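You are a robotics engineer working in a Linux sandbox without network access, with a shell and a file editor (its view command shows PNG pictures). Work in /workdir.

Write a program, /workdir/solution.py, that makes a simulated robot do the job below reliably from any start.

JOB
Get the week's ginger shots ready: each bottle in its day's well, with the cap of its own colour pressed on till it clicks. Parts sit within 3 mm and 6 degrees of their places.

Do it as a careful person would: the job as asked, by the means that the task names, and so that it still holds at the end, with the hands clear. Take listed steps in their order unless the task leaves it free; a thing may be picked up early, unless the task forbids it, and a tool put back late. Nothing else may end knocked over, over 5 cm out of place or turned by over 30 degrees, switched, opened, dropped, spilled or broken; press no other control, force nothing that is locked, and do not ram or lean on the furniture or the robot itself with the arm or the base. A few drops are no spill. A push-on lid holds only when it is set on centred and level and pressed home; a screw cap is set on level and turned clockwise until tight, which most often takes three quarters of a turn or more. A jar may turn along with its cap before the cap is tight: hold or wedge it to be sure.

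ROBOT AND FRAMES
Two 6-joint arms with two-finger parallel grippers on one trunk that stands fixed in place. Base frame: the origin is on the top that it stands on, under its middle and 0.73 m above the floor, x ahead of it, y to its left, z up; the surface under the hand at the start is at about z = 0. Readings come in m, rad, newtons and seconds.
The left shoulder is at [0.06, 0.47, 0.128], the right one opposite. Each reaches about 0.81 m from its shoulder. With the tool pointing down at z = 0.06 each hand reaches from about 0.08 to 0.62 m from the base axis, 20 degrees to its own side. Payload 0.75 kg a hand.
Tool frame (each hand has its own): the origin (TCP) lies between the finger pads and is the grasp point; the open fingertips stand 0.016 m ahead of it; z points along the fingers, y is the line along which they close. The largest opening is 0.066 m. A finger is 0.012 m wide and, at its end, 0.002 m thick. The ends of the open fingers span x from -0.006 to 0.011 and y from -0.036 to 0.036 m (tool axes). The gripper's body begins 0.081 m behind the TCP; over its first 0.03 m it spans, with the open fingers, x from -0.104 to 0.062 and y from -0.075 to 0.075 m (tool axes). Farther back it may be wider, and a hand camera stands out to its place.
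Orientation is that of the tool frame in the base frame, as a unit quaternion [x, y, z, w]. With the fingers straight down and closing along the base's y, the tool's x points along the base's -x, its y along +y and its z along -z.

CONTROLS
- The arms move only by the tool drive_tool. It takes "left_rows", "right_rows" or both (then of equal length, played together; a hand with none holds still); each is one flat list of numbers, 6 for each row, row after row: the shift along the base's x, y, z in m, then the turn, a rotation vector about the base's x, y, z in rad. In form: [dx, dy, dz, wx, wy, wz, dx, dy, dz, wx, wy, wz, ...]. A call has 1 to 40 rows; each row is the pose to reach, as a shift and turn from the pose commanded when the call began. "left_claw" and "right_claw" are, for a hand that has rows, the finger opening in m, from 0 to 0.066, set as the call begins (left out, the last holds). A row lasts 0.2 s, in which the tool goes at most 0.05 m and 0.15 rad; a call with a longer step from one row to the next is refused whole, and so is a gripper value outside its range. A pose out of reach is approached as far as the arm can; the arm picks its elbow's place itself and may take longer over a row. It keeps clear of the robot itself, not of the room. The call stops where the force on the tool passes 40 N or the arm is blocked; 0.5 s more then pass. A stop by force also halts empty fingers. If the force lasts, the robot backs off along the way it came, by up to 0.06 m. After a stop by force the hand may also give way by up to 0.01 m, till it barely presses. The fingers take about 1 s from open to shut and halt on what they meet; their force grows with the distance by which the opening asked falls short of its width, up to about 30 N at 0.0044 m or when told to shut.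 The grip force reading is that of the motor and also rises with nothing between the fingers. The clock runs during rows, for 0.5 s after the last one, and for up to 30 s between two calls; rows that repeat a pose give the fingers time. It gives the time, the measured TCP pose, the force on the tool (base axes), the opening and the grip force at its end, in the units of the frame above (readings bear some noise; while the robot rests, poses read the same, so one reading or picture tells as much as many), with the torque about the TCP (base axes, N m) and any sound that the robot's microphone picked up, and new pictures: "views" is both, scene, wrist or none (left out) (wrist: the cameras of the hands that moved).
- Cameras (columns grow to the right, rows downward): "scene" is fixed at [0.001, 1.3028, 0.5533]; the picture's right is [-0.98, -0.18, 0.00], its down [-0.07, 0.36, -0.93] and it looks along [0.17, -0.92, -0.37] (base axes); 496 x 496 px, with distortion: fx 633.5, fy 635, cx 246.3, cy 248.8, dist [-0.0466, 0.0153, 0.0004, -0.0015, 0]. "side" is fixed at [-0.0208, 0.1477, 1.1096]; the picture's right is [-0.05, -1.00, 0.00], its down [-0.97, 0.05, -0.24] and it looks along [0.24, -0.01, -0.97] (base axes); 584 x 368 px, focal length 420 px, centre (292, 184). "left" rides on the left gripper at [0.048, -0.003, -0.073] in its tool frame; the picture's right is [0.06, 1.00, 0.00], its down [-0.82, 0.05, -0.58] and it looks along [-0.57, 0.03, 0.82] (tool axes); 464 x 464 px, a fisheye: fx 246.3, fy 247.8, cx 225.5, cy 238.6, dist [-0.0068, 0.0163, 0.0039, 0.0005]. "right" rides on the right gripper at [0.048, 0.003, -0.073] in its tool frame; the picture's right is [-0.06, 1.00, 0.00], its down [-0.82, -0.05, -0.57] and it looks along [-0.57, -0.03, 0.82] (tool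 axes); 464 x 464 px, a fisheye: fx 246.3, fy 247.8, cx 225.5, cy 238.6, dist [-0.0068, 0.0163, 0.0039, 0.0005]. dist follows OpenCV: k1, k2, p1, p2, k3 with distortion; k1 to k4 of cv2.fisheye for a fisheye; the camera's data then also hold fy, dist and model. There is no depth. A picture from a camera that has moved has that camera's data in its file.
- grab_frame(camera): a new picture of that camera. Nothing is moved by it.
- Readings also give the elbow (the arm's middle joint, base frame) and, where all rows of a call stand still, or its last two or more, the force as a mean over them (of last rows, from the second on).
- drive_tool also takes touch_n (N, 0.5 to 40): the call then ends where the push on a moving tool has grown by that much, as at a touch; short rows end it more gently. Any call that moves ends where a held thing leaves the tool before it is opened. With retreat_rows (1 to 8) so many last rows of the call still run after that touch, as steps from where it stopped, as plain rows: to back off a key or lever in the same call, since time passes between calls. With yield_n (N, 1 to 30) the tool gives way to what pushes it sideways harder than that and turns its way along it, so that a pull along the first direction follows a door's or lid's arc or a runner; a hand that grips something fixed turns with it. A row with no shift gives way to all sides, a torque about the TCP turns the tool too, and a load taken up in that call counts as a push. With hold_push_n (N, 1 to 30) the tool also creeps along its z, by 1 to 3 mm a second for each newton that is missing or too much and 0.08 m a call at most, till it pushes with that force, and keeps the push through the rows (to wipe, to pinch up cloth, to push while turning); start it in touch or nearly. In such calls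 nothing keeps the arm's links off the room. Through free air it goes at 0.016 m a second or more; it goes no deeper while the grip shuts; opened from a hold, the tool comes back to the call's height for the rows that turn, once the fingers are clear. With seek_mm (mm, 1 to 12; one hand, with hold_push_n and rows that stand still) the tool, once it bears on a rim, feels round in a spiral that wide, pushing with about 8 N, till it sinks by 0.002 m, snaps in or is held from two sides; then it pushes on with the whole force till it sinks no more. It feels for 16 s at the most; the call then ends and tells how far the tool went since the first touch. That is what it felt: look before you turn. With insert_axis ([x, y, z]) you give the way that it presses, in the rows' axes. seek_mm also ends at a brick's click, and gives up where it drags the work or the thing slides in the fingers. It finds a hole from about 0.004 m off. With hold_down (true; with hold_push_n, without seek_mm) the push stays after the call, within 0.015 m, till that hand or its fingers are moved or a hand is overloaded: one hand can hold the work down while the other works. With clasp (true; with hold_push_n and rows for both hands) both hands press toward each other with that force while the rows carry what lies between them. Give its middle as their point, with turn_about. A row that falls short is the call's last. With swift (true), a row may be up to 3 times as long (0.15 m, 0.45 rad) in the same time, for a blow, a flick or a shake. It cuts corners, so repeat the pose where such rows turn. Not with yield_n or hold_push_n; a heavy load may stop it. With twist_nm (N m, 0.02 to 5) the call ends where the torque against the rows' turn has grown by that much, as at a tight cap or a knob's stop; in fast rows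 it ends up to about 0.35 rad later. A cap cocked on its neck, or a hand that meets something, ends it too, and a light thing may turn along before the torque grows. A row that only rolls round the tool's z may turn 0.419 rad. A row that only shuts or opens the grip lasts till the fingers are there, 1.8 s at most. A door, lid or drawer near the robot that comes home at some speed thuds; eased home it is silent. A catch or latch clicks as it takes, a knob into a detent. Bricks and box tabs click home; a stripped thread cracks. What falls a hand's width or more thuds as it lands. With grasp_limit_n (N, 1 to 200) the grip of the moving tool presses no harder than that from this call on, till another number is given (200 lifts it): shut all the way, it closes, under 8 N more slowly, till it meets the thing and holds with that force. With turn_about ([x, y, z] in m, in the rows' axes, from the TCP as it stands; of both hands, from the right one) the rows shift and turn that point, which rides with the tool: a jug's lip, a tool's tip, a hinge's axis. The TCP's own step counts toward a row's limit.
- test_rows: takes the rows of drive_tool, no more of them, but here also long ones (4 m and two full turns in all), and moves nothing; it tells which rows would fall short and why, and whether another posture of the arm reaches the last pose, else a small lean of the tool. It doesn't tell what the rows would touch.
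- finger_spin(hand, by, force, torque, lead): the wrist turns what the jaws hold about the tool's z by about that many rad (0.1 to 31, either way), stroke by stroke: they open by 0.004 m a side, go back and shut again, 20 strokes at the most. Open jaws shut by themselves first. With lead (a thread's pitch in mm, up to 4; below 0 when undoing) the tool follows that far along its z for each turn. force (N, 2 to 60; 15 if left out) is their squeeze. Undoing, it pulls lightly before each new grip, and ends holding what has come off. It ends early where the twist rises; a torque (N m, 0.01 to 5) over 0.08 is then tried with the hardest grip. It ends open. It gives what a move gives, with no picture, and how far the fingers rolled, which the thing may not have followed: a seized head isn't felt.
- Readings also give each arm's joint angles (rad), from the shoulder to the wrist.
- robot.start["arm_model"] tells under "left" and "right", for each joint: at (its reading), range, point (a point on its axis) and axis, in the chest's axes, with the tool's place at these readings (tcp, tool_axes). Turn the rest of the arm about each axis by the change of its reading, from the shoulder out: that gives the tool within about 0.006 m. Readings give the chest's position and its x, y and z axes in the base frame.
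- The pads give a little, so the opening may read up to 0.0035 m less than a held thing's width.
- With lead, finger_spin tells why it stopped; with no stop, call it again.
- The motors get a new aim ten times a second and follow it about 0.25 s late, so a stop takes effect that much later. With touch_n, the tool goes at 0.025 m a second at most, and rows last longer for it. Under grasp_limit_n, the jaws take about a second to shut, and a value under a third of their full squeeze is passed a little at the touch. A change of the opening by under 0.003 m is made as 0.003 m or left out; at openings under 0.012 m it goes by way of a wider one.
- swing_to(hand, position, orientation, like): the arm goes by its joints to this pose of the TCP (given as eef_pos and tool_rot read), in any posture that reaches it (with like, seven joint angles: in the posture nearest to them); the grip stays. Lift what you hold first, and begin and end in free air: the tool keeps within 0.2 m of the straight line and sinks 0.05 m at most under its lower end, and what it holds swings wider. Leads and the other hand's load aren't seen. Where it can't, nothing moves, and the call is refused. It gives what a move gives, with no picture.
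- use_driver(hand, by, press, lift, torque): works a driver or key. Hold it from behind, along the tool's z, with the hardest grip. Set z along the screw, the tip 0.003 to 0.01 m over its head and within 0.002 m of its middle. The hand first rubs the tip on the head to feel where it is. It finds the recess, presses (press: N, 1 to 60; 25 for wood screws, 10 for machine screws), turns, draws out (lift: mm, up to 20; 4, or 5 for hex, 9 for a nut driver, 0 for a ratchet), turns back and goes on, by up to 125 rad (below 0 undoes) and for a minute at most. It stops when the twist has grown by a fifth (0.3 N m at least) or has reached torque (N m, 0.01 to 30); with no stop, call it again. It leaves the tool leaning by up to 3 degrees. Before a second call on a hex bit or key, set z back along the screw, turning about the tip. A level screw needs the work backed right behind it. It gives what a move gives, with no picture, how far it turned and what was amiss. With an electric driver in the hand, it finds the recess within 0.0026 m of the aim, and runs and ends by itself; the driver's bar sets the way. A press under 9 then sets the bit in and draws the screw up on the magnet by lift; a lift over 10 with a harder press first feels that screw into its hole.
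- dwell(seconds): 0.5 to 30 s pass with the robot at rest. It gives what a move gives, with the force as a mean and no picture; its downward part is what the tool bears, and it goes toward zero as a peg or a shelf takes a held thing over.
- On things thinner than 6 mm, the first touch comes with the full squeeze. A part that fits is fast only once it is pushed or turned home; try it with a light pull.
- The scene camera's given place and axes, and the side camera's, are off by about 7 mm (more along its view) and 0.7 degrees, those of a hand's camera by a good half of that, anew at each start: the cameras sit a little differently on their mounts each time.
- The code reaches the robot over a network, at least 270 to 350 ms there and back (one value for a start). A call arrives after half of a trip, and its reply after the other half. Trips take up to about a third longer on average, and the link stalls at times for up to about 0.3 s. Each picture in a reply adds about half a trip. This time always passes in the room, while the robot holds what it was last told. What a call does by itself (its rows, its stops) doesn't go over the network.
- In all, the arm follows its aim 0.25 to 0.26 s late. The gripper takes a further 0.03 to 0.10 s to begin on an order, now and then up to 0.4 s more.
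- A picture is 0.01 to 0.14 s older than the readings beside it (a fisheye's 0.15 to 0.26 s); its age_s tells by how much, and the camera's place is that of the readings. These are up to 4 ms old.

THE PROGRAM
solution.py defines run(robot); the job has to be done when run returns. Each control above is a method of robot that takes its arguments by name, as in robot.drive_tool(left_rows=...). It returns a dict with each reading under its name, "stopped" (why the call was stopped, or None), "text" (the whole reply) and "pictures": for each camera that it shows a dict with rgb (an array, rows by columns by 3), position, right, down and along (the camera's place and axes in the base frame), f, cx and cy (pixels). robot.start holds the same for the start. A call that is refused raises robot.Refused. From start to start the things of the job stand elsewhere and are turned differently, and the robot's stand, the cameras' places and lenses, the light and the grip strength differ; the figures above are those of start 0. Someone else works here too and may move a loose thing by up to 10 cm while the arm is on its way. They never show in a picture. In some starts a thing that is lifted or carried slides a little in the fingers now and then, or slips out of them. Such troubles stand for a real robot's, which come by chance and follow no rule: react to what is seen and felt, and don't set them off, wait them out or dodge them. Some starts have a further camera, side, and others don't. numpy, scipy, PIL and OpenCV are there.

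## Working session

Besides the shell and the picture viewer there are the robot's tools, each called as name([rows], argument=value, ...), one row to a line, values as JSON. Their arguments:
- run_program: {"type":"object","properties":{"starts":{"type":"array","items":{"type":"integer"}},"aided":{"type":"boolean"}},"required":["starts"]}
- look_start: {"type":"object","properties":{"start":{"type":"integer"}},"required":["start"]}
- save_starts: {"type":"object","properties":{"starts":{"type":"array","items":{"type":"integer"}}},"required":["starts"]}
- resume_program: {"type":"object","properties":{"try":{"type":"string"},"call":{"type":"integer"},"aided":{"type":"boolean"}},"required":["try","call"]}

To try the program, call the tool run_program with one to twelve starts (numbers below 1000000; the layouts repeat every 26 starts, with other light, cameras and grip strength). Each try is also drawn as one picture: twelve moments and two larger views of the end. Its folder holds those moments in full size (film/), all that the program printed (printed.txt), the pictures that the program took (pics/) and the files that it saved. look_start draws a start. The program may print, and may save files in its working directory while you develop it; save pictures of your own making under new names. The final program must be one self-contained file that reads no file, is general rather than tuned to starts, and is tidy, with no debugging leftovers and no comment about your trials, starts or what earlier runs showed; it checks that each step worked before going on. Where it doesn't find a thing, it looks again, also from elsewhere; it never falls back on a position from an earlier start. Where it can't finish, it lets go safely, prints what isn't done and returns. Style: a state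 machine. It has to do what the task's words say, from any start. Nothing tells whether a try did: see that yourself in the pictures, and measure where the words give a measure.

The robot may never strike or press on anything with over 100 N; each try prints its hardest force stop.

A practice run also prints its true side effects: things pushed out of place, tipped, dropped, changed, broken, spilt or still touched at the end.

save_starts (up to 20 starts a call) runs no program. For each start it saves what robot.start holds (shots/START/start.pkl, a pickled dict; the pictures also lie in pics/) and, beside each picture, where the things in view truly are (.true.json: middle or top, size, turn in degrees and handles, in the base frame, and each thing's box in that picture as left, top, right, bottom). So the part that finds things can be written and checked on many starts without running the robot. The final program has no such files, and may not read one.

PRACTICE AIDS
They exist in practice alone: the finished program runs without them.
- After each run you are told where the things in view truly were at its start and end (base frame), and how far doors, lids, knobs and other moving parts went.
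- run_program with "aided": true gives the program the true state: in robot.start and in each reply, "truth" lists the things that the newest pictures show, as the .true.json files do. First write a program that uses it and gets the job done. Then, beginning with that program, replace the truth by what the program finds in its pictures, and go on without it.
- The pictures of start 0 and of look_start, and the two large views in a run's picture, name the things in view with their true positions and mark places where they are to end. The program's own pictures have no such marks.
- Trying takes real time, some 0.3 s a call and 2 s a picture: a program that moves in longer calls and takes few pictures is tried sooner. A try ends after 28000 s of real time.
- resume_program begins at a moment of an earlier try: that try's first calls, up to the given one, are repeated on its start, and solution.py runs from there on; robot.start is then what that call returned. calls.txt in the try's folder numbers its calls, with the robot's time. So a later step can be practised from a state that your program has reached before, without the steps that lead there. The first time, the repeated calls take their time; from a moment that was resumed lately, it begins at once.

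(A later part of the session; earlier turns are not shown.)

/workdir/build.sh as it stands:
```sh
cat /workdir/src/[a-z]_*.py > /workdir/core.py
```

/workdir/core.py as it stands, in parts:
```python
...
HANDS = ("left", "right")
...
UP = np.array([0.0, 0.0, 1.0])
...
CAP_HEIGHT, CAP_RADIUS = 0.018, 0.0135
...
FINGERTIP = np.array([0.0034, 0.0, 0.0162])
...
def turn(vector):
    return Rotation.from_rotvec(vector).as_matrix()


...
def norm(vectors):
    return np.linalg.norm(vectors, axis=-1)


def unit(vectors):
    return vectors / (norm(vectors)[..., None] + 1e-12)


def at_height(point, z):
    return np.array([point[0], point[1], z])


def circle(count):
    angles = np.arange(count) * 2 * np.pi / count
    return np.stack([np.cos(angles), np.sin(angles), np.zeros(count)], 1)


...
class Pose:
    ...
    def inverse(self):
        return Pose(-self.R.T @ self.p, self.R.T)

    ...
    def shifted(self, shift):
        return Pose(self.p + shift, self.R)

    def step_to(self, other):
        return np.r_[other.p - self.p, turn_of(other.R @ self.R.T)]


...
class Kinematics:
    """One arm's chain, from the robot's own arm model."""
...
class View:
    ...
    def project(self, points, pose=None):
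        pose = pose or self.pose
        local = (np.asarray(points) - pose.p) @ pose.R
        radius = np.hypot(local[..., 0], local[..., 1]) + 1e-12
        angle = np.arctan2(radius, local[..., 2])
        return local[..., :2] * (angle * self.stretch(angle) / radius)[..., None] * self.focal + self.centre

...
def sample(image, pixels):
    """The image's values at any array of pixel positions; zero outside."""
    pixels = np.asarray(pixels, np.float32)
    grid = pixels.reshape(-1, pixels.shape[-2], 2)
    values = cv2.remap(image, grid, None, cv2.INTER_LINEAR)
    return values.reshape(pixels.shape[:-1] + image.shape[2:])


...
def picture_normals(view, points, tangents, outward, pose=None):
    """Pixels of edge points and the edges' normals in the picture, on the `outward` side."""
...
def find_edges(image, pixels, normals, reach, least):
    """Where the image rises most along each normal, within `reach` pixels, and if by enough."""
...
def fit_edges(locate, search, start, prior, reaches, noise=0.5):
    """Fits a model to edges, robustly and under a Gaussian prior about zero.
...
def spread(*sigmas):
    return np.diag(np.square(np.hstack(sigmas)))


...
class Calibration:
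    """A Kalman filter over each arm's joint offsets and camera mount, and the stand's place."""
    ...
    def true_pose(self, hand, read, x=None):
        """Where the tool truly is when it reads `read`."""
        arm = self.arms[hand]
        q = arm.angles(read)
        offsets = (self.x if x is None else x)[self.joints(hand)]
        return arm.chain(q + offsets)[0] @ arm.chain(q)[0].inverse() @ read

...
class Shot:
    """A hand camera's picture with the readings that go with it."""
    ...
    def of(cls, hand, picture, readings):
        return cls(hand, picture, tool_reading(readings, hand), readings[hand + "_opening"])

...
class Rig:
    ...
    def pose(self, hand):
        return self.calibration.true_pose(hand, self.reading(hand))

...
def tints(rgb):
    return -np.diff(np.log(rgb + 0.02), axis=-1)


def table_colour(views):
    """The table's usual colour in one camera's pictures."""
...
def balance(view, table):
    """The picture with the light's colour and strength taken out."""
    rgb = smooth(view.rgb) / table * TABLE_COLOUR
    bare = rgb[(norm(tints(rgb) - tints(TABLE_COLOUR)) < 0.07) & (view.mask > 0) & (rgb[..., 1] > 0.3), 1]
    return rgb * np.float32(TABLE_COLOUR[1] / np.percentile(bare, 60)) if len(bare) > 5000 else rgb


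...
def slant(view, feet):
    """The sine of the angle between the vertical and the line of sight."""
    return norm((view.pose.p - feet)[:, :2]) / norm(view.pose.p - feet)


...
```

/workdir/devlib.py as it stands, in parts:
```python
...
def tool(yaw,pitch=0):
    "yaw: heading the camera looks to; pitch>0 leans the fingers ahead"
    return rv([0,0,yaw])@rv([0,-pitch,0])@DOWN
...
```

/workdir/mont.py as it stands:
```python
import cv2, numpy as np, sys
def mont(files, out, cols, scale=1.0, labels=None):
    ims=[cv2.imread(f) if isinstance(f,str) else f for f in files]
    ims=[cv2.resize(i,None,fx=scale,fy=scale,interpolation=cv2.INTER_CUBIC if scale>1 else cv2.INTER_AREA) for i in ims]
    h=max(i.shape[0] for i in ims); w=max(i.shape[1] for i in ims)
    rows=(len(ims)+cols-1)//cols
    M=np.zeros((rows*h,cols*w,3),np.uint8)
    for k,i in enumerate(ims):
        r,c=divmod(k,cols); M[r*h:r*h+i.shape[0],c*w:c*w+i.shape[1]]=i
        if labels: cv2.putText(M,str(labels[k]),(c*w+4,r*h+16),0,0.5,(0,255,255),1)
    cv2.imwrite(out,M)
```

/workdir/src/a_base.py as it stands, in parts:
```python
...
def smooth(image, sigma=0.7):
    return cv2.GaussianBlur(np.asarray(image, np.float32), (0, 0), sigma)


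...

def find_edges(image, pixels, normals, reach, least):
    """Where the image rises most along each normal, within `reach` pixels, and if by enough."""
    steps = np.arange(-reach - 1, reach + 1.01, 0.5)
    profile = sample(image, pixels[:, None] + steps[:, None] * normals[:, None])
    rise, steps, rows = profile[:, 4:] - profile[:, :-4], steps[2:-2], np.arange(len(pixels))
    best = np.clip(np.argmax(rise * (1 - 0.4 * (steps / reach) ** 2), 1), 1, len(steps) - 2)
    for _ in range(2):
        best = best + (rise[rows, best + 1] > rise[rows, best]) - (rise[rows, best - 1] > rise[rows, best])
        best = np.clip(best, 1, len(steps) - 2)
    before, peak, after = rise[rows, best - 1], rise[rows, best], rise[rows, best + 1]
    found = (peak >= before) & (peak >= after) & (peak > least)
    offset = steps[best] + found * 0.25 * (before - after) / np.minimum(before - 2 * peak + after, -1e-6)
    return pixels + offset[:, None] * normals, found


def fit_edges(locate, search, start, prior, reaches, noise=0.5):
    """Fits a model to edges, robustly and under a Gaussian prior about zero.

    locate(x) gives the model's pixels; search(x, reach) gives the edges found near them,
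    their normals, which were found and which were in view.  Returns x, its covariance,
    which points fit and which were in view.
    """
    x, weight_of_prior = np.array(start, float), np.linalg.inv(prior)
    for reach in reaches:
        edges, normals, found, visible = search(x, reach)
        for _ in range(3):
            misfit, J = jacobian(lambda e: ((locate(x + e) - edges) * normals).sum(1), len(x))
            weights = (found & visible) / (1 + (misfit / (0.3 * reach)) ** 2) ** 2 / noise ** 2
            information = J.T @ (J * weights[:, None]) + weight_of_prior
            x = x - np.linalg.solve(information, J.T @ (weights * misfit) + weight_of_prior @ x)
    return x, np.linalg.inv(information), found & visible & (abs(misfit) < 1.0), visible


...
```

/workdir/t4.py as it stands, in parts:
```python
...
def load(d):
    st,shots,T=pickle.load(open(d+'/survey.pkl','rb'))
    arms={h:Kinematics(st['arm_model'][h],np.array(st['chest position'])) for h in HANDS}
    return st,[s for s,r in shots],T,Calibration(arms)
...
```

```bash
cd /workdir; python -c "
import pickle,cv2
from core import *
from mont import mont
L=pickle.load(open('runs/005_start21/log.pkl','rb'))
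P=[(i,t,h,r) for i,(t,r,x) in enumerate(L) for h in HANDS if i and h in (r.get('pictures') or {})]
print([(i,t,h[0],round(r[h+'_opening'],3),round(r[h+'_eef_pos'][2],3)) for i,t,h,r in P])
"
```

```text
[(2, 'go', 'l', 0.066, 0.211), (3, 'go', 'l', 0.066, 0.166), (4, 'go', 'l', 0.066, 0.169), (5, 'go', 'l', 0.066, 0.155), (7, 'go', 'r', 0.066, 0.216), (8, 'go', 'r', 0.066, 0.163), (9, 'go', 'r', 0.066, 0.175), (10, 'go', 'r', 0.066, 0.155), (13, 'go', 'l', 0.066, 0.144), (17, 'wfix', 'l', 0.066, 0.054), (18, 'shut', 'l', 0.032, 0.054), (19, 'go', 'l', 0.032, 0.165), (20, 'go', 'l', 0.032, 0.166), (24, 'wfix', 'l', 0.032, 0.1), (26, 'rel', 'l', 0.032, 0.068), (27, 'rel', 'l', 0.032, 0.066), (29, 'up', 'l', 0.051, 0.135), (32, 'go', 'l', 0.066, 0.125), (36, 'wfix', 'l', 0.066, 0.089), (37, 'shut', 'l', 0.019, 0.089), (38, 'go', 'l', 0.019, 0.194), (39, 'go', 'l', 0.019, 0.189), (43, 'wfix', 'l', 0.019, 0.136), (45, 'rel', 'l', 0.019, 0.104), (46, 'rel', 'l', 0.019, 0.101), (48, 'up', 'l', 0.05, 0.174), (52, 'go', 'r', 0.066, 0.079), (56, 'wfix', 'r', 0.066, 0.021), (57, 'shut', 'r', 0.026, 0.021), (58, 'go', 'r', 0.026, 0.16), (59, 'go', 'r', 0.026, 0.165), (60, 'go', 'r', 0.026, 0.133), (61, 'rel', 'r', 0.026, 0.132), (64, 'wfix', 'r', 0.026, 0.122), (67, 'press', 'r', 0.026, 0.114), (70, 'press', 'r', 0.026, 0.105), (73, 'press', 'r', 0.026, 0.104), (76, 'up', 'r', 0.05, 0.162)]
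```

```bash
cd /workdir; python -c "
import pickle,cv2
from core import *
from mont import mont
L=pickle.load(open('runs/005_start21/log.pkl','rb'))
ids=[13,17,19,20,29,52,56,58,59,61,64,76]
mont([list(L[i][1]['pictures'].values())[0]['rgb'][20:340,90:370,::-1].copy() for i in ids],'v/a.png',6,1.1,ids)
"
```

```text
(no output)
```

View /workdir/v/a.png

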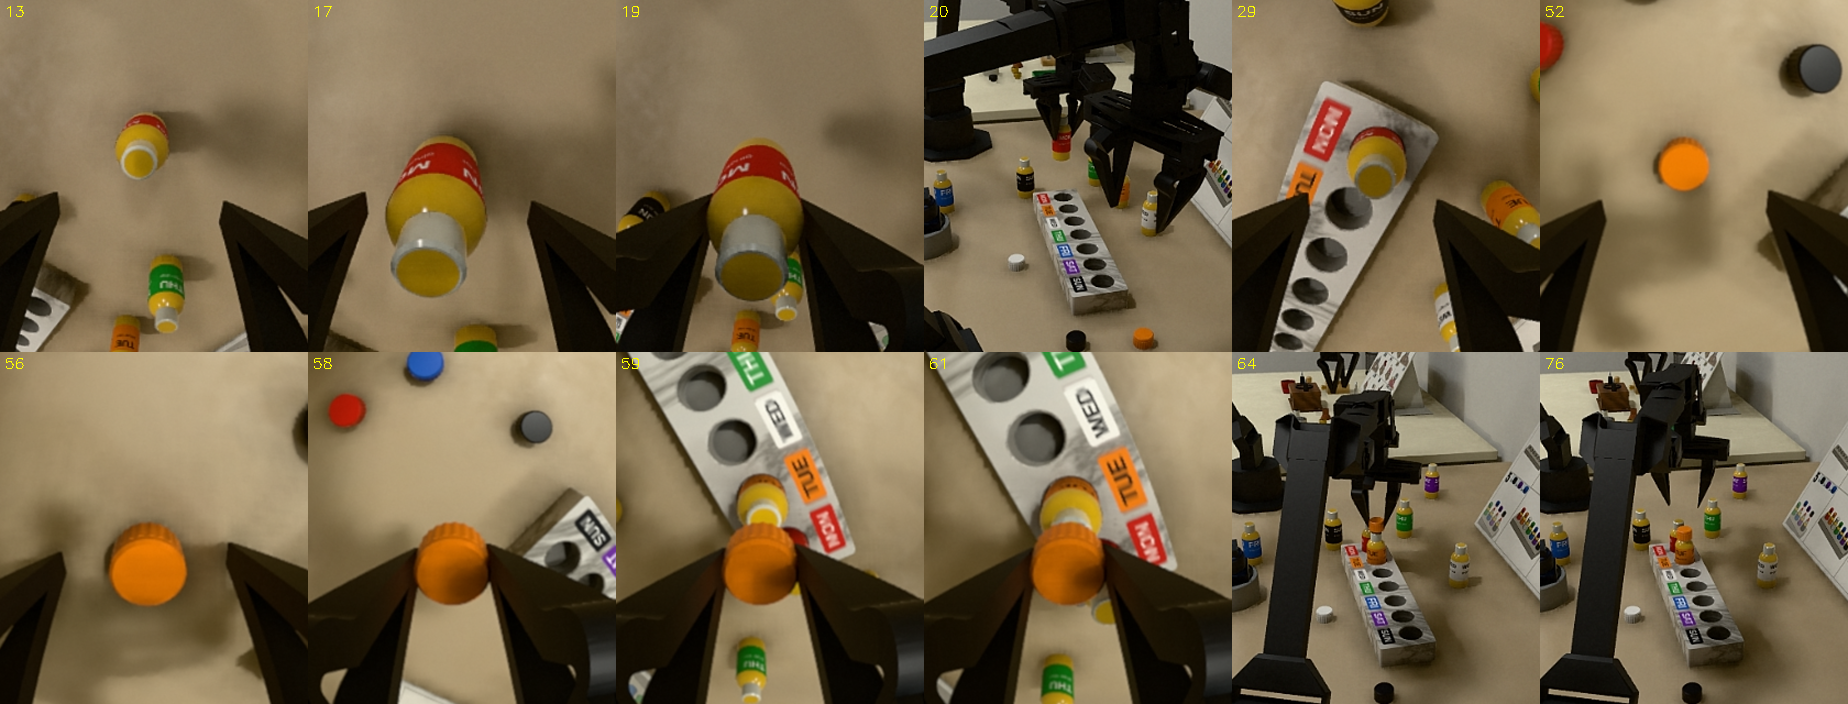

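```bash
cd /workdir; cat > t11.py <<'EOF'
import pickle,cv2
from core import *
from mont import mont
np.set_printoptions(precision=2,suppress=True,linewidth=170)
L=pickle.load(open('runs/005_start21/log.pkl','rb')); st=L[0][1]
cal=Calibration({h:Kinematics(st['arm_model'][h],np.array(st['chest position'])) for h in HANDS})
def view(i):
    t,r,x=L[i]; h=[h for h in HANDS if h in r['pictures']][0]; cal.x=L[i+1][2].copy(); s=Shot.of(h,r['pictures'][h],r); v=cal.view(s); v.tool=cal.true_pose(h,s.read); v.T={t['name']:t for t in r['truth']}; v.hand=h
    return v
tab={h:table_colour([view(i) for i in ids]) for h,ids in(('left',(2,3,4,5)),('right',(7,8,9,10)))}
def yel(rgb): return (np.minimum(.8*rgb[...,0],rgb[...,1])-rgb[...,2])/(rgb.max(-1)+.1)
if __name__=='__main__':
  ims=[]
  for i,nm in((17,'red shot bottle'),(36,'orange shot bottle'),(56,'orange bottle cap')):
    v=view(i); rgb=balance(v,tab[v.hand]); c=np.r_[v.T[nm]['centre'][:2],0]; print(c, v.tool(FINGERTIP))
    to=unit(at_height(v.pose.p-c,0)); a0=np.arctan2(to[1],to[0])
    for im in (np.uint8(np.clip(rgb[...,::-1]*230,0,255)),cv2.cvtColor(np.uint8(np.clip(yel(rgb)*300+60,0,255)),cv2.COLOR_GRAY2BGR)):
        im=cv2.resize(im,None,fx=4,fy=4,interpolation=cv2.INTER_CUBIC)
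        rings=[(.081,.0085,0,180),(.067,.0098,0,90),(.047,.0165,0,70),(.014,.0165,0,60),(.001,.016,0,50),(.055,.0163,105,25),(.055,.0163,-105,25)] if 'shot' in nm else [(.018,.0135,0,180),(0,.0135,0,70)]
        for z,r,m,w in rings:
            a=a0+np.radians(m+np.arange(-w,w+1,10)); 
            for p in v.project(c+np.c_[r*np.cos(a),r*np.sin(a),z+0*a]): cv2.circle(im,(int(p[0]*4+2),int(p[1]*4+2)),1,(255,255,0),-1)
        u=int(v.project(c)[0]); ims.append(im[125*4:305*4,(u-55)*4:(u+55)*4])
  mont([ims[i] for i in(0,1,2,4)],'v/a.png',4)
EOF
python t11.py
```

```text
[0.26 0.29 0.  ] [0.26 0.29 0.04]
[0.38 0.08 0.  ] [0.38 0.08 0.07]
[ 0.3  -0.33  0.  ] [ 0.3  -0.33  0.01]
```

View /workdir/v/a.png

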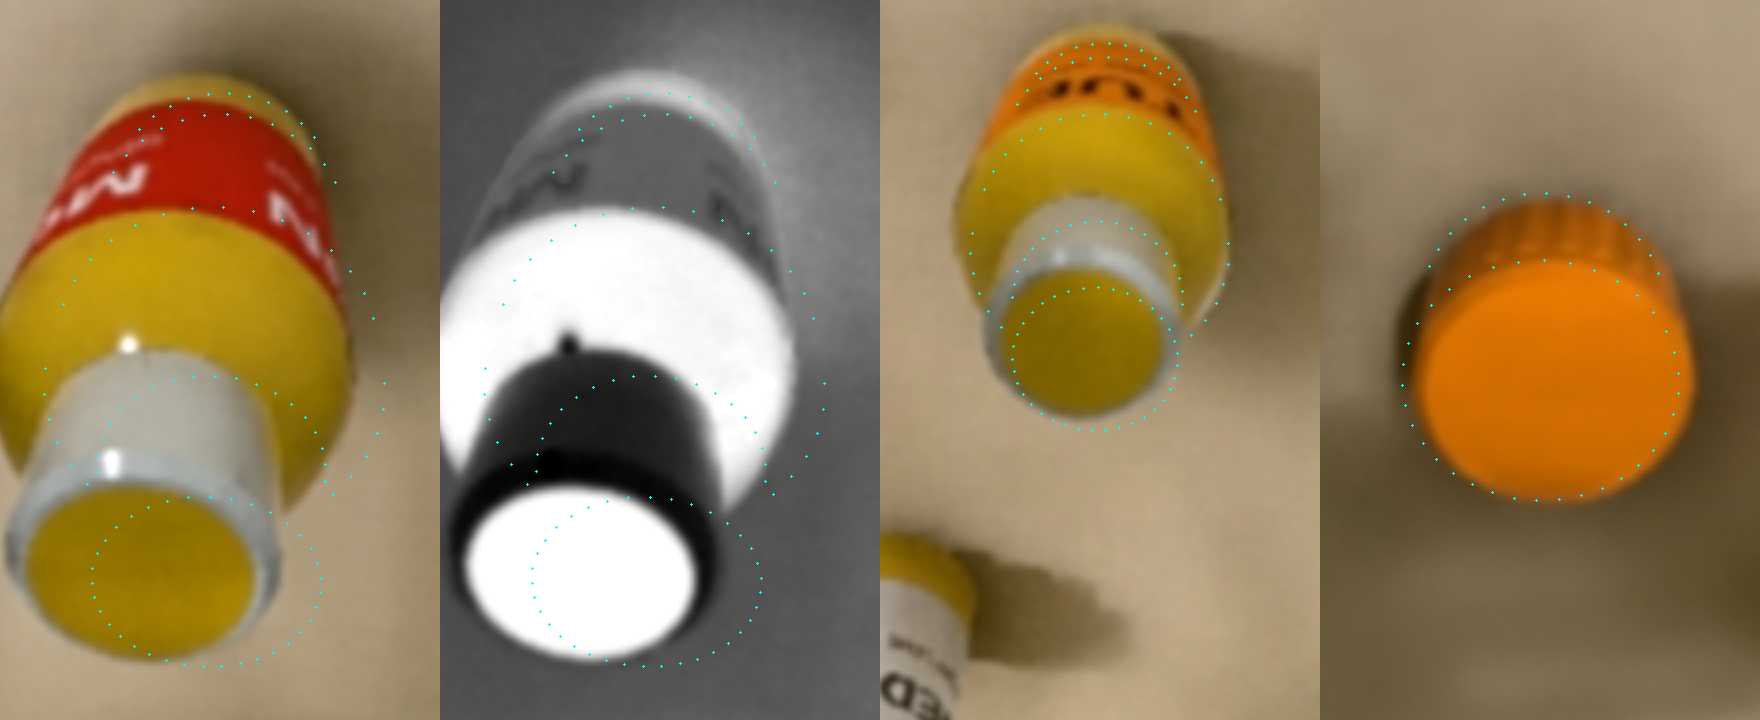

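```bash
cd /workdir; cat > src/d_shape.py <<'EOF'


# ---------------------------------------------------------------- a part's exact pose

# Edge circles: height, radius, and from and to which angle (degrees) off the camera's side they
# show; then which way from the edge the part's paint lies, as (outward, up).
MOUTH_EDGES = [(0.081, 0.0085, -180, 170, -1, 0), (0.0665, 0.0095, -60, 60, 1, -1)]
BOTTLE_EDGES = MOUTH_EDGES + [(0.0455, 0.0165, -55, 55, 0, 1), (0.012, 0.0165, -45, 45, 0, -1), (0.001, 0.016, -40, 40, 0, 1),
                              (0.053, 0.0165, 85, 115, -1, 0), (0.053, 0.0165, -115, -85, -1, 0)]
CAP_EDGES = [(CAP_HEIGHT, CAP_RADIUS, 85, 275, -1, 0), (0.0, CAP_RADIUS, -65, 65, -1, 1)]


def edge_points(edges, eye):
    """Points, tangents and paint sides of a part's edges in its own axes, for a camera at `eye`."""
    rows = np.array([(z, radius, np.radians(angle) + np.arctan2(eye[1], eye[0]), out, up)
                     for z, radius, first, last, out, up in edges for angle in np.arange(first, last + 1, 7.5)])
    z, radius, angle, out, up = rows.T[:, :, None]
    radial = np.hstack([np.cos(angle), np.sin(angle), 0 * angle])
    return radius * radial + z * UP, np.cross(UP, radial), out * radial + up * UP


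def yellowness(rgb):
    return (np.minimum(0.8 * rgb[..., 0], rgb[..., 1]) - rgb[..., 2]) / (rgb.max(-1) + 0.1)


def cap_likeness(view, pose):
    """How near each pixel's colour is to that of the cap at this pose, whatever its shade."""
    pixels = view.project(pose(circle(12) * 0.007 + CAP_HEIGHT * UP))
    colour = np.median(sample(view.balanced, pixels), 0)
    shade = np.log((view.balanced.mean(-1) + 0.05) / (colour.mean() + 0.05))
    tint = norm(tints(view.balanced + 0.08) - tints(colour + 0.08))
    return -np.sqrt(tint ** 2 + (0.3 * shade) ** 2 + 0.002).astype(np.float32)


def fit_part(view, edges, image, guess, spreads, least=0.04):
    """A part's pose from its edges, and the share of them that fit.

    `spreads` tells how far it may lie from the guess: along and about the guess's own axes.
    """
    points, tangents, inward = edge_points(edges, guess.inverse()(view.pose.p))
    middle = np.mean([edge[0] for edge in edges]) * UP

    def pose(x):
        R = turn(x[3:])
        return guess @ Pose(x[:3] + middle - R @ middle, R)

    def outline(x):
        at = pose(x)
        return picture_normals(view, at(points), tangents @ at.R.T, inward @ at.R.T)

    def search(x, reach):
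        pixels, normals = outline(x)
        seen, found = find_edges(image, pixels, normals, reach, least)
        return seen, normals, found, sample(view.mask, pixels) > 0.5

    def contrast(x):
        pixels, normals = outline(x)
        rise = sample(image, pixels + 2 * normals) - sample(image, pixels - 2 * normals)
        return np.mean(np.tanh(rise / (4 * least)) * sample(view.mask, pixels)) - 0.004 * np.sum((x / spreads) ** 2)

    tries = np.random.default_rng(0).normal(size=(400, 6)) * spreads
    start = max(np.r_[[np.zeros(6)], tries], key=contrast)
    start = max(start + np.r_[[np.zeros(6)], 0.3 * tries[:100]], key=contrast)
    x, _, good, visible = fit_edges(lambda x: view.project(pose(x)(points)), search, start, spread(spreads), (5, 4, 3, 2, 2))
    return pose(x), good.sum() / max(visible.sum(), 0.5 * len(points))
EOF
sh build.sh; cat > t12.py <<'EOF'
from t11 import *
import core,time
from scipy.optimize import least_squares
def prep(i):
    v=view(i); v.balanced=balance(v,tab[v.hand]); return v
def draw(v,edges,pose,k=3):
    im=cv2.resize(np.uint8(np.clip(v.balanced[...,::-1]*230,0,255)),None,fx=k,fy=k,interpolation=cv2.INTER_CUBIC)
    px=v.project(pose(edge_points(edges,pose.inverse()(v.pose.p))[0]))
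    for p in px: cv2.circle(im,(int(p[0]*k+k/2),int(p[1]*k+k/2)),1,(255,255,0),-1)
    u,w=((px.max(0)+px.min(0))/2).astype(int); return im[max(w-80,0)*k:(w+80)*k,(u-52)*k:(u+52)*k]
if __name__=='__main__':
  data=[]; ims=[]
  for i,nm in((13,'red'),(17,'red'),(18,'red'),(32,'orange'),(36,'orange'),(37,'orange')):
    v=prep(i); g=Pose(np.r_[v.T[nm+' shot bottle']['centre'][:2],0],np.eye(3)); im=yellowness(v.balanced); t=time.time()
    p,q=fit_part(v,BOTTLE_EDGES,im,g,np.array([.004,.004,.002,.01,.01,1e-4])); print(i,g.step_to(p)*1e3,q,time.time()-t); data.append((v,im,p)); ims.append(draw(v,BOTTLE_EDGES,p))
  E=[list(e) for e in BOTTLE_EDGES]; free=[(0,0),(0,1),(1,0),(1,1),(2,0),(3,0),(4,0),(5,0)]
  for it in range(3):
    obs=[]
    for v,im,p in data:
        pts,tg,iw=edge_points(E,p.inverse()(v.pose.p)); px,n=picture_normals(v,p(pts),tg@p.R.T,iw@p.R.T); e,f=find_edges(im,px,n,3,.04); obs.append((e,n,f&(sample(v.mask,px)>.5)))
    def mk(x):
        F=[list(e) for e in E]
        for (a,b),d in zip(free,x): F[a][b]+=d
        F[6][0]=F[5][0]; return F
    def res(x):
        F=mk(x); r=[]
        for k,((v,im,p),(e,n,f)) in enumerate(zip(data,obs)):
            d=x[8+3*k:11+3*k]; pts=edge_points(F,p.inverse()(v.pose.p))[0]; r+=[((v.project(p(pts)+d)-e)*n).sum(1)*f,[(p.p[2]+d[2])/.001]]
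        return np.concatenate(r)
    s=least_squares(res,np.zeros(8+3*len(data)),loss='cauchy',f_scale=.5,x_scale=1e-3); E=mk(s.x); data=[(v,im,p.shifted(s.x[8+3*k:11+3*k])) for k,(v,im,p) in enumerate(data)]
    print(np.array([e[:2] for e in E]).ravel()*1e3,np.median(abs(s.fun)))
  print([p.p*1e3 for v,im,p in data]); ims=[draw(v,E,p) for v,im,p in data][:5]
  for i in (56,57,58,59):
    v=prep(i); g=Pose(v.tool(FINGERTIP)-.005*UP,np.eye(3))
    p,q=fit_part(v,CAP_EDGES,cap_likeness(v,g),g,np.array([.003,.003,.003,.02,.02,1e-4])); print(i,v.tool.inverse()(p.p)*1e3,p.p*1e3,g.step_to(p)[3:]*57.3,q)
    if i in(56,59): ims.append(draw(v,CAP_EDGES,p))
  mont(ims[:2]+ims[3:],'v/a.png',6)
EOF
python t12.py
```

```text
13 [-3.92 -1.44 -6.53  9.84 11.41  0.  ] 0.6017699115044248 0.07170796394348145
17 [ -3.45  -0.99  -0.32  17.65 -11.16   0.  ] 0.5398230088495575 0.07119607925415039
18 [-3.96 -1.41 -0.51 13.9  -5.46  0.  ] 0.5922330097087378 0.07121920585632324
32 [-2.25  1.41 -5.15 14.68  8.3   0.  ] 0.5752212389380531 0.07180213928222656
36 [-3.01  0.33 -1.41  1.55 12.45 -0.  ] 0.5486725663716814 0.06994199752807617
37 [-3.56  0.68  0.68 -7.1  16.67  0.  ] 0.4845360824742268 0.06756186485290527
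[82.32  8.21 66.76  9.89 52.82 16.5  17.72 16.5   3.94 16.   57.67 16.5  57.67 16.5 ] 0.13914728979359905
[82.86  8.15 67.45  9.9  54.49 16.5  19.73 16.5   1.85 16.   58.26 16.5  58.26 16.5 ] 0.20874890382747635
[83.12  8.11 67.84  9.88 55.15 16.5  20.65 16.5   2.38 16.   58.26 16.5  58.26 16.5 ] 0.22084741027591226
[array([253.13, 286.83,  -1.94]), array([253.49, 287.11,   0.11]), array([256.75, 288.67,  -0.08]), array([378.03,  78.65,  -3.25]), array([377.01,  78.06,  -0.01]), array([376.92,  78.  ,   1.1 ])]
56 [ 0.41  1.09 25.94] [ 299.21 -331.41   -4.01] [ 0.66  0.73 -0.  ] 0.8863636363636364
57 [ 0.96 -0.23 25.06] [ 299.77 -332.61   -3.43] [-0.61 -0.32 -0.  ] 0.9444444444444444
58 [ 0.22 -0.24 26.33] [ 294.34 -332.17  134.49] [ 0.01  0.1  -0.  ] 0.9722222222222222
59 [ 2.84 -0.23 23.18] [264.08  15.39 142.12] [0.21 0.4  0.  ] 0.6944444444444444
```

View /workdir/v/a.png

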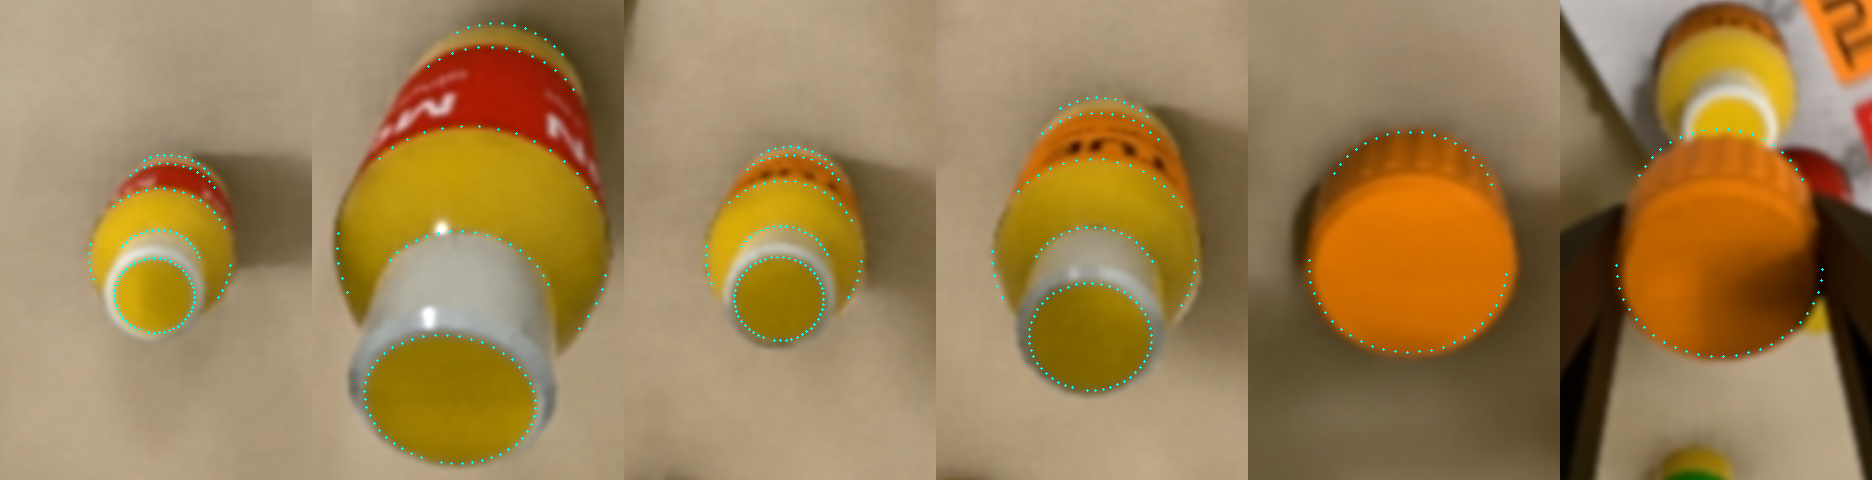

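```bash
cd /workdir; python - <<'EOF'
s=open('src/a_base.py').read()
old=s[s.index('def find_edges'):s.index('def fit_edges')]
new='''def find_edges(image, pixels, normals, reach, least):
    """Where the image rises most along each normal, within `reach` pixels, and if by enough.

    In a colour image it is the change from the colour at one end to that at the other that counts.
    """
    steps = np.arange(-reach - 1, reach + 1.01, 0.5)
    profile = sample(image, pixels[:, None] + steps[:, None] * normals[:, None])
    if profile.ndim == 3:
        way = unit(profile[:, -2:].mean(1) - profile[:, :2].mean(1)) / (profile.mean((1, 2))[:, None] + 0.02)
        profile = (profile * way[:, None]).sum(2)
'''+old[old.index('    rise, steps, rows'):]
s=s.replace(old,new); open('src/a_base.py','w').write(s)
s=open('src/d_shape.py').read()
s=s.replace("seen, found = find_edges(image, pixels, normals, reach, least)","seen, found = find_edges(*((image, pixels, normals, reach, 0.04) if reach > 3 else (light, pixels, normals, reach, 0.06)))")
s=s.replace("guess, spreads, least=0.04)","guess, spreads)").replace("rise / (4 * least)","rise / 0.16")
s=s.replace("    middle = np.mean(","    light = smooth((view.rgb / 255) ** 2.2, 0.6)\n    middle = np.mean(")
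open('src/d_shape.py','w').write(s)
EOF
sh build.sh; cat > t13.py <<'EOF'
from t12 import *
def dims(data,E,free,tie=None,zs=.003):
  E=[list(e) for e in E]; nf=len(free)
  for it in range(4):
    obs=[]
    for v,p in data:
        im=smooth((v.rgb/255)**2.2,.6)
        pts,tg,iw=edge_points(E,p.inverse()(v.pose.p)); px,n=picture_normals(v,p(pts),tg@p.R.T,iw@p.R.T); e,f=find_edges(im,px,n,2,.06); obs.append((e,n,f&(sample(v.mask,px)>.5)))
    def mk(x):
        F=[list(e) for e in E]
        for (a,b),d in zip(free,x): F[a][b]+=d
        if tie: F[tie[1]][:2]=F[tie[0]][:2]
        return F
    def res(x):
        F=mk(x); r=[x[:nf]/.004]
        for k,((v,p),(e,n,f)) in enumerate(zip(data,obs)):
            d=x[nf+3*k:nf+3+3*k]; pts=edge_points(F,p.inverse()(v.pose.p))[0]; r+=[((v.project(p(pts)+d)-e)*n).sum(1)*f,[(p.p[2]+d[2])/zs]]
        return np.concatenate(r)
    s=least_squares(res,np.zeros(nf+3*len(data)),loss='cauchy',f_scale=.4,x_scale=1e-3); E=mk(s.x); data=[(v,p.shifted(s.x[nf+3*k:nf+3+3*k])) for k,(v,p) in enumerate(data)]
  print(np.array([e[:2] for e in E]).ravel()*1e3,np.sqrt(np.mean(np.minimum(s.fun**2,1)))); print('z',np.array([p.p[2] for v,p in data])*1e3)
  return E,data
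if __name__=='__main__':
  E=[(0.081, 0.0082, -180, 170, -1, 0), (0.066, 0.0099, -60, 60, 1, -1),(0.051, 0.0165, -55, 55, 0, 1), (0.016, 0.0165, -45, 45, 0, -1), (0.001, 0.016, -40, 40, 0, 1),(0.055, 0.0165, 85, 115, -1, 0), (0.055, 0.0165, -115, -85, -1, 0)]
  data=[]
  for i in (3,4,5,13,17,18,29,32,36,37):
    v=prep(i); im=yellowness(v.balanced)
    for nm,t in v.T.items():
        if 'shot bottle' not in nm or t['centre'][2]>.045: continue
        g=Pose(np.r_[t['centre'][:2],0],np.eye(3))
        if norm(g.p-v.pose.p)>.3 or sample(v.mask,v.project(g([[0,0,0],[0,0,.081]]))).min()<1: continue
        p,q=fit_part(v,E,im,g,np.array([.004,.004,.002,1e-4,1e-4,1e-4])); print(i,nm[:3],round(slant(v,g.p[None])[0],2),round(q,2),end=' | ')
        if q>.5: data.append((v,p))
  print(); E,data=dims(data,E,[(0,1),(1,0),(1,1),(2,0),(3,0),(5,0)],(5,6))
  for i in (52,56,57,58,59,60,61,64):
    v=prep(i); g=Pose(v.tool(FINGERTIP)-.005*UP,np.eye(3))
    if i==52: g=Pose(np.r_[v.T['orange bottle cap']['centre'][:2],0],np.eye(3))
    p,q=fit_part(v,CAP_EDGES,cap_likeness(v,g),g,np.array([.003,.003,.003,.02,.02,1e-4])); print(i,v.tool.inverse()(p.p)*1e3,p.p*1e3,g.step_to(p)[3:]*57.3,round(q,2))
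EOF
python t13.py
```

```text
3 ora 0.48 0.67 | 4 ora 0.33 0.66 | 4 whi 0.54 0.78 | 4 bla 0.44 0.78 | 5 ora 0.61 0.78 | 5 bla 0.55 0.76 | 13 red 0.23 0.83 | 13 gre 0.66 0.78 | 17 red 0.35 0.66 | 18 red 0.35 0.63 | 29 gre 0.54 0.61 | 32 ora 0.22 0.71 | 32 whi 0.62 0.83 | 36 ora 0.29 0.72 | 36 whi 0.71 0.76 | 37 ora 0.29 0.61 | 
[81.    8.72 65.54  9.55 49.05 16.5  16.8  16.5   1.   16.   56.18 16.5  56.18 16.5 ] 0.48850182571067285
z [1.19 4.81 6.3  5.97 1.26 3.59 0.15 4.03 2.23 2.25 5.07 5.66 2.29 3.78 2.32 3.99]
52 [ 2.14 -1.86 82.92] [ 298.72 -333.58   -2.99] [-1.33 -1.27  0.  ] 0.93
56 [ 2.14  1.17 22.99] [ 297.94 -332.59   -1.06] [-0.43 -0.83  0.  ] 0.82
57 [ 2.57  0.08 22.52] [ 298.43 -333.55   -0.89] [-0.86 -0.64  0.  ] 0.94
58 [ 2.42 -0.09 22.34] [ 292.81 -333.65  138.52] [ 0.13  0.33 -0.  ] 1.0
59 [ 2.22 -0.26 22.89] [264.34  15.96 142.39] [-0.15 -0.3  -0.  ] 0.97
60 [ 2.3  0.2 22.5] [264.02  16.68 111.23] [-0.08 -0.28  0.  ] 0.94
61 [ 2.28  0.27 22.56] [263.86  19.22 109.64] [-0.08 -0.69 -0.  ] 0.88
64 [ 2.16  0.46 23.16] [263.65  19.18  98.82] [-0.12 -0.75  0.  ] 0.88
```

```bash
cd /workdir; python - <<'EOF'
s=open('src/d_shape.py').read()
s=s.replace("seen, found = find_edges(*((image, pixels, normals, reach, 0.04) if reach > 3 else (light, pixels, normals, reach, 0.06)))","seen, found = find_edges(image if reach > 3 else exact, pixels, normals, reach, 0.04)")
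s=s.replace("    light = smooth((view.rgb / 255) ** 2.2, 0.6)\n","""    if edges is CAP_EDGES:
        image, exact = cap_likeness(view, guess), smooth((view.rgb / 255) ** 2.2, 0.6)
    else:
        image = exact = yellowness(view.balanced)
""").replace("def fit_part(view, edges, image, guess","def fit_part(view, edges, guess")
open('src/d_shape.py','w').write(s)
s=open('t13.py').read()
s=s.replace("im=smooth((v.rgb/255)**2.2,.6)","im=yellowness(v.balanced)").replace("fit_part(v,E,im,g","fit_part(v,E,g").replace("[(0,1),(1,0),(1,1),(2,0),(3,0),(5,0)]","[(0,1),(1,0),(1,1),(2,0),(3,0),(4,0),(5,0)]")
s=s[:s.index("  for i in (52")]+"""
  for i in (17,18,19,20,24,26):
    t,r,x=L[i]; r['pictures']={'left':r['pictures']['left']}
    v=prep(i); g=Pose(v.tool(FINGERTIP)-.04*UP,np.eye(3))
    p,q=fit_part(v,E,g,np.array([.003,.003,.003,.02,.02,1e-4])); print(i,v.tool.inverse()(p.p)*1e3,p.p*1e3,g.step_to(p)[3:]*57.3,round(q,2))
"""
open('t13.py','w').write(s)
EOF
sh build.sh; python t13.py
```

```text
3 ora 0.48 0.92 | 4 ora 0.33 0.82 | 4 whi 0.54 0.84 | 4 bla 0.44 0.81 | 5 ora 0.61 0.9 | 5 bla 0.55 0.9 | 13 red 0.23 0.81 | 13 gre 0.66 0.9 | 17 red 0.35 0.74 | 18 red 0.35 0.68 | 29 gre 0.54 0.9 | 32 ora 0.22 0.81 | 32 whi 0.62 0.76 | 36 ora 0.29 0.82 | 36 whi 0.71 0.81 | 37 ora 0.29 0.71 | 
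[81.    8.1  65.39  9.98 51.28 16.5  13.43 16.5  -3.13 16.   55.54 16.5  55.54 16.5 ] 0.40216466530250894
z [-2.51 -0.14 -2.15 -2.35 -2.86 -3.27 -0.23 -3.58  1.78  1.28 -1.6  -0.76 -2.63  1.68 -0.95  2.44]
17 [ 5.12 -3.91 54.12] [253.85 285.46   1.88] [ 0.05 -0.8  -0.  ] 0.88
18 [ 3.89 -0.26 54.4 ] [257.64 287.19   1.41] [ 0.09 -0.75 -0.  ] 0.88
19 [ 4.38  0.35 54.47] [252.76 288.69 113.28] [0.28 1.21 0.  ] 0.95
20 [ 3.66  0.18 53.73] [261.    70.62 114.94] [-0.62  0.31  0.  ] 0.85
24 [ 3.51  0.41 53.93] [263.12  66.87  48.19] [-0.7  -0.93  0.  ] 0.82
26 [ 2.93  0.42 53.62] [262.69  64.53  15.97] [-1.08 -1.36  0.  ] 0.75
```

```bash
cd /workdir; python - <<'EOF'
s=open('t13.py').read()
s=s.replace("obs.append((e,n,","obs.append((e-BIAS*n,n,").replace("def dims(data,E,free,tie=None,zs=.003):","def dims(data,E,free,tie=None,zs=.003,BIAS=0):")
s=s[:s.index("  print(); E,data")]+"""  print()
  for b in (0,.25,.5): dims(data,E,[(0,1),(1,0),(1,1),(2,0),(3,0),(4,0),(5,0)],(5,6),.001,b)
"""
s=s.replace("print(i,nm[:3],round(slant(v,g.p[None])[0],2),round(q,2),end=' | ')","")
open('t13.py','w').write(s)
EOF
python t13.py
```

```text
[81.    8.02 65.65  9.92 52.66 16.5  14.73 16.5  -1.72 16.   55.16 16.5  55.16 16.5 ] 0.4145012228871132
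z [-0.4   1.36 -0.02 -0.24 -0.46 -1.32  0.28 -1.63  2.36  2.   -0.12  0.19 -0.87  2.49  0.15  3.14]
[81.    8.18 65.92  9.9  51.5  16.5  15.27 16.5  -2.15 16.   55.87 16.5  55.87 16.5 ] 0.4042450383533552
z [-0.17  1.62  0.03 -0.11 -0.44 -0.87  0.05 -1.18  2.13  1.76  0.05  0.11 -0.69  2.21  0.41  3.13]
[81.    8.32 66.25  9.86 50.72 16.5  15.94 16.5  -2.48 16.   56.57 16.5  56.57 16.5 ] 0.3989094538394076
z [ 0.07  2.51  0.27 -0.07 -0.17 -0.41  0.07 -0.91  2.13  1.52  0.09  0.23 -0.19  2.1   0.59  3.12]
```

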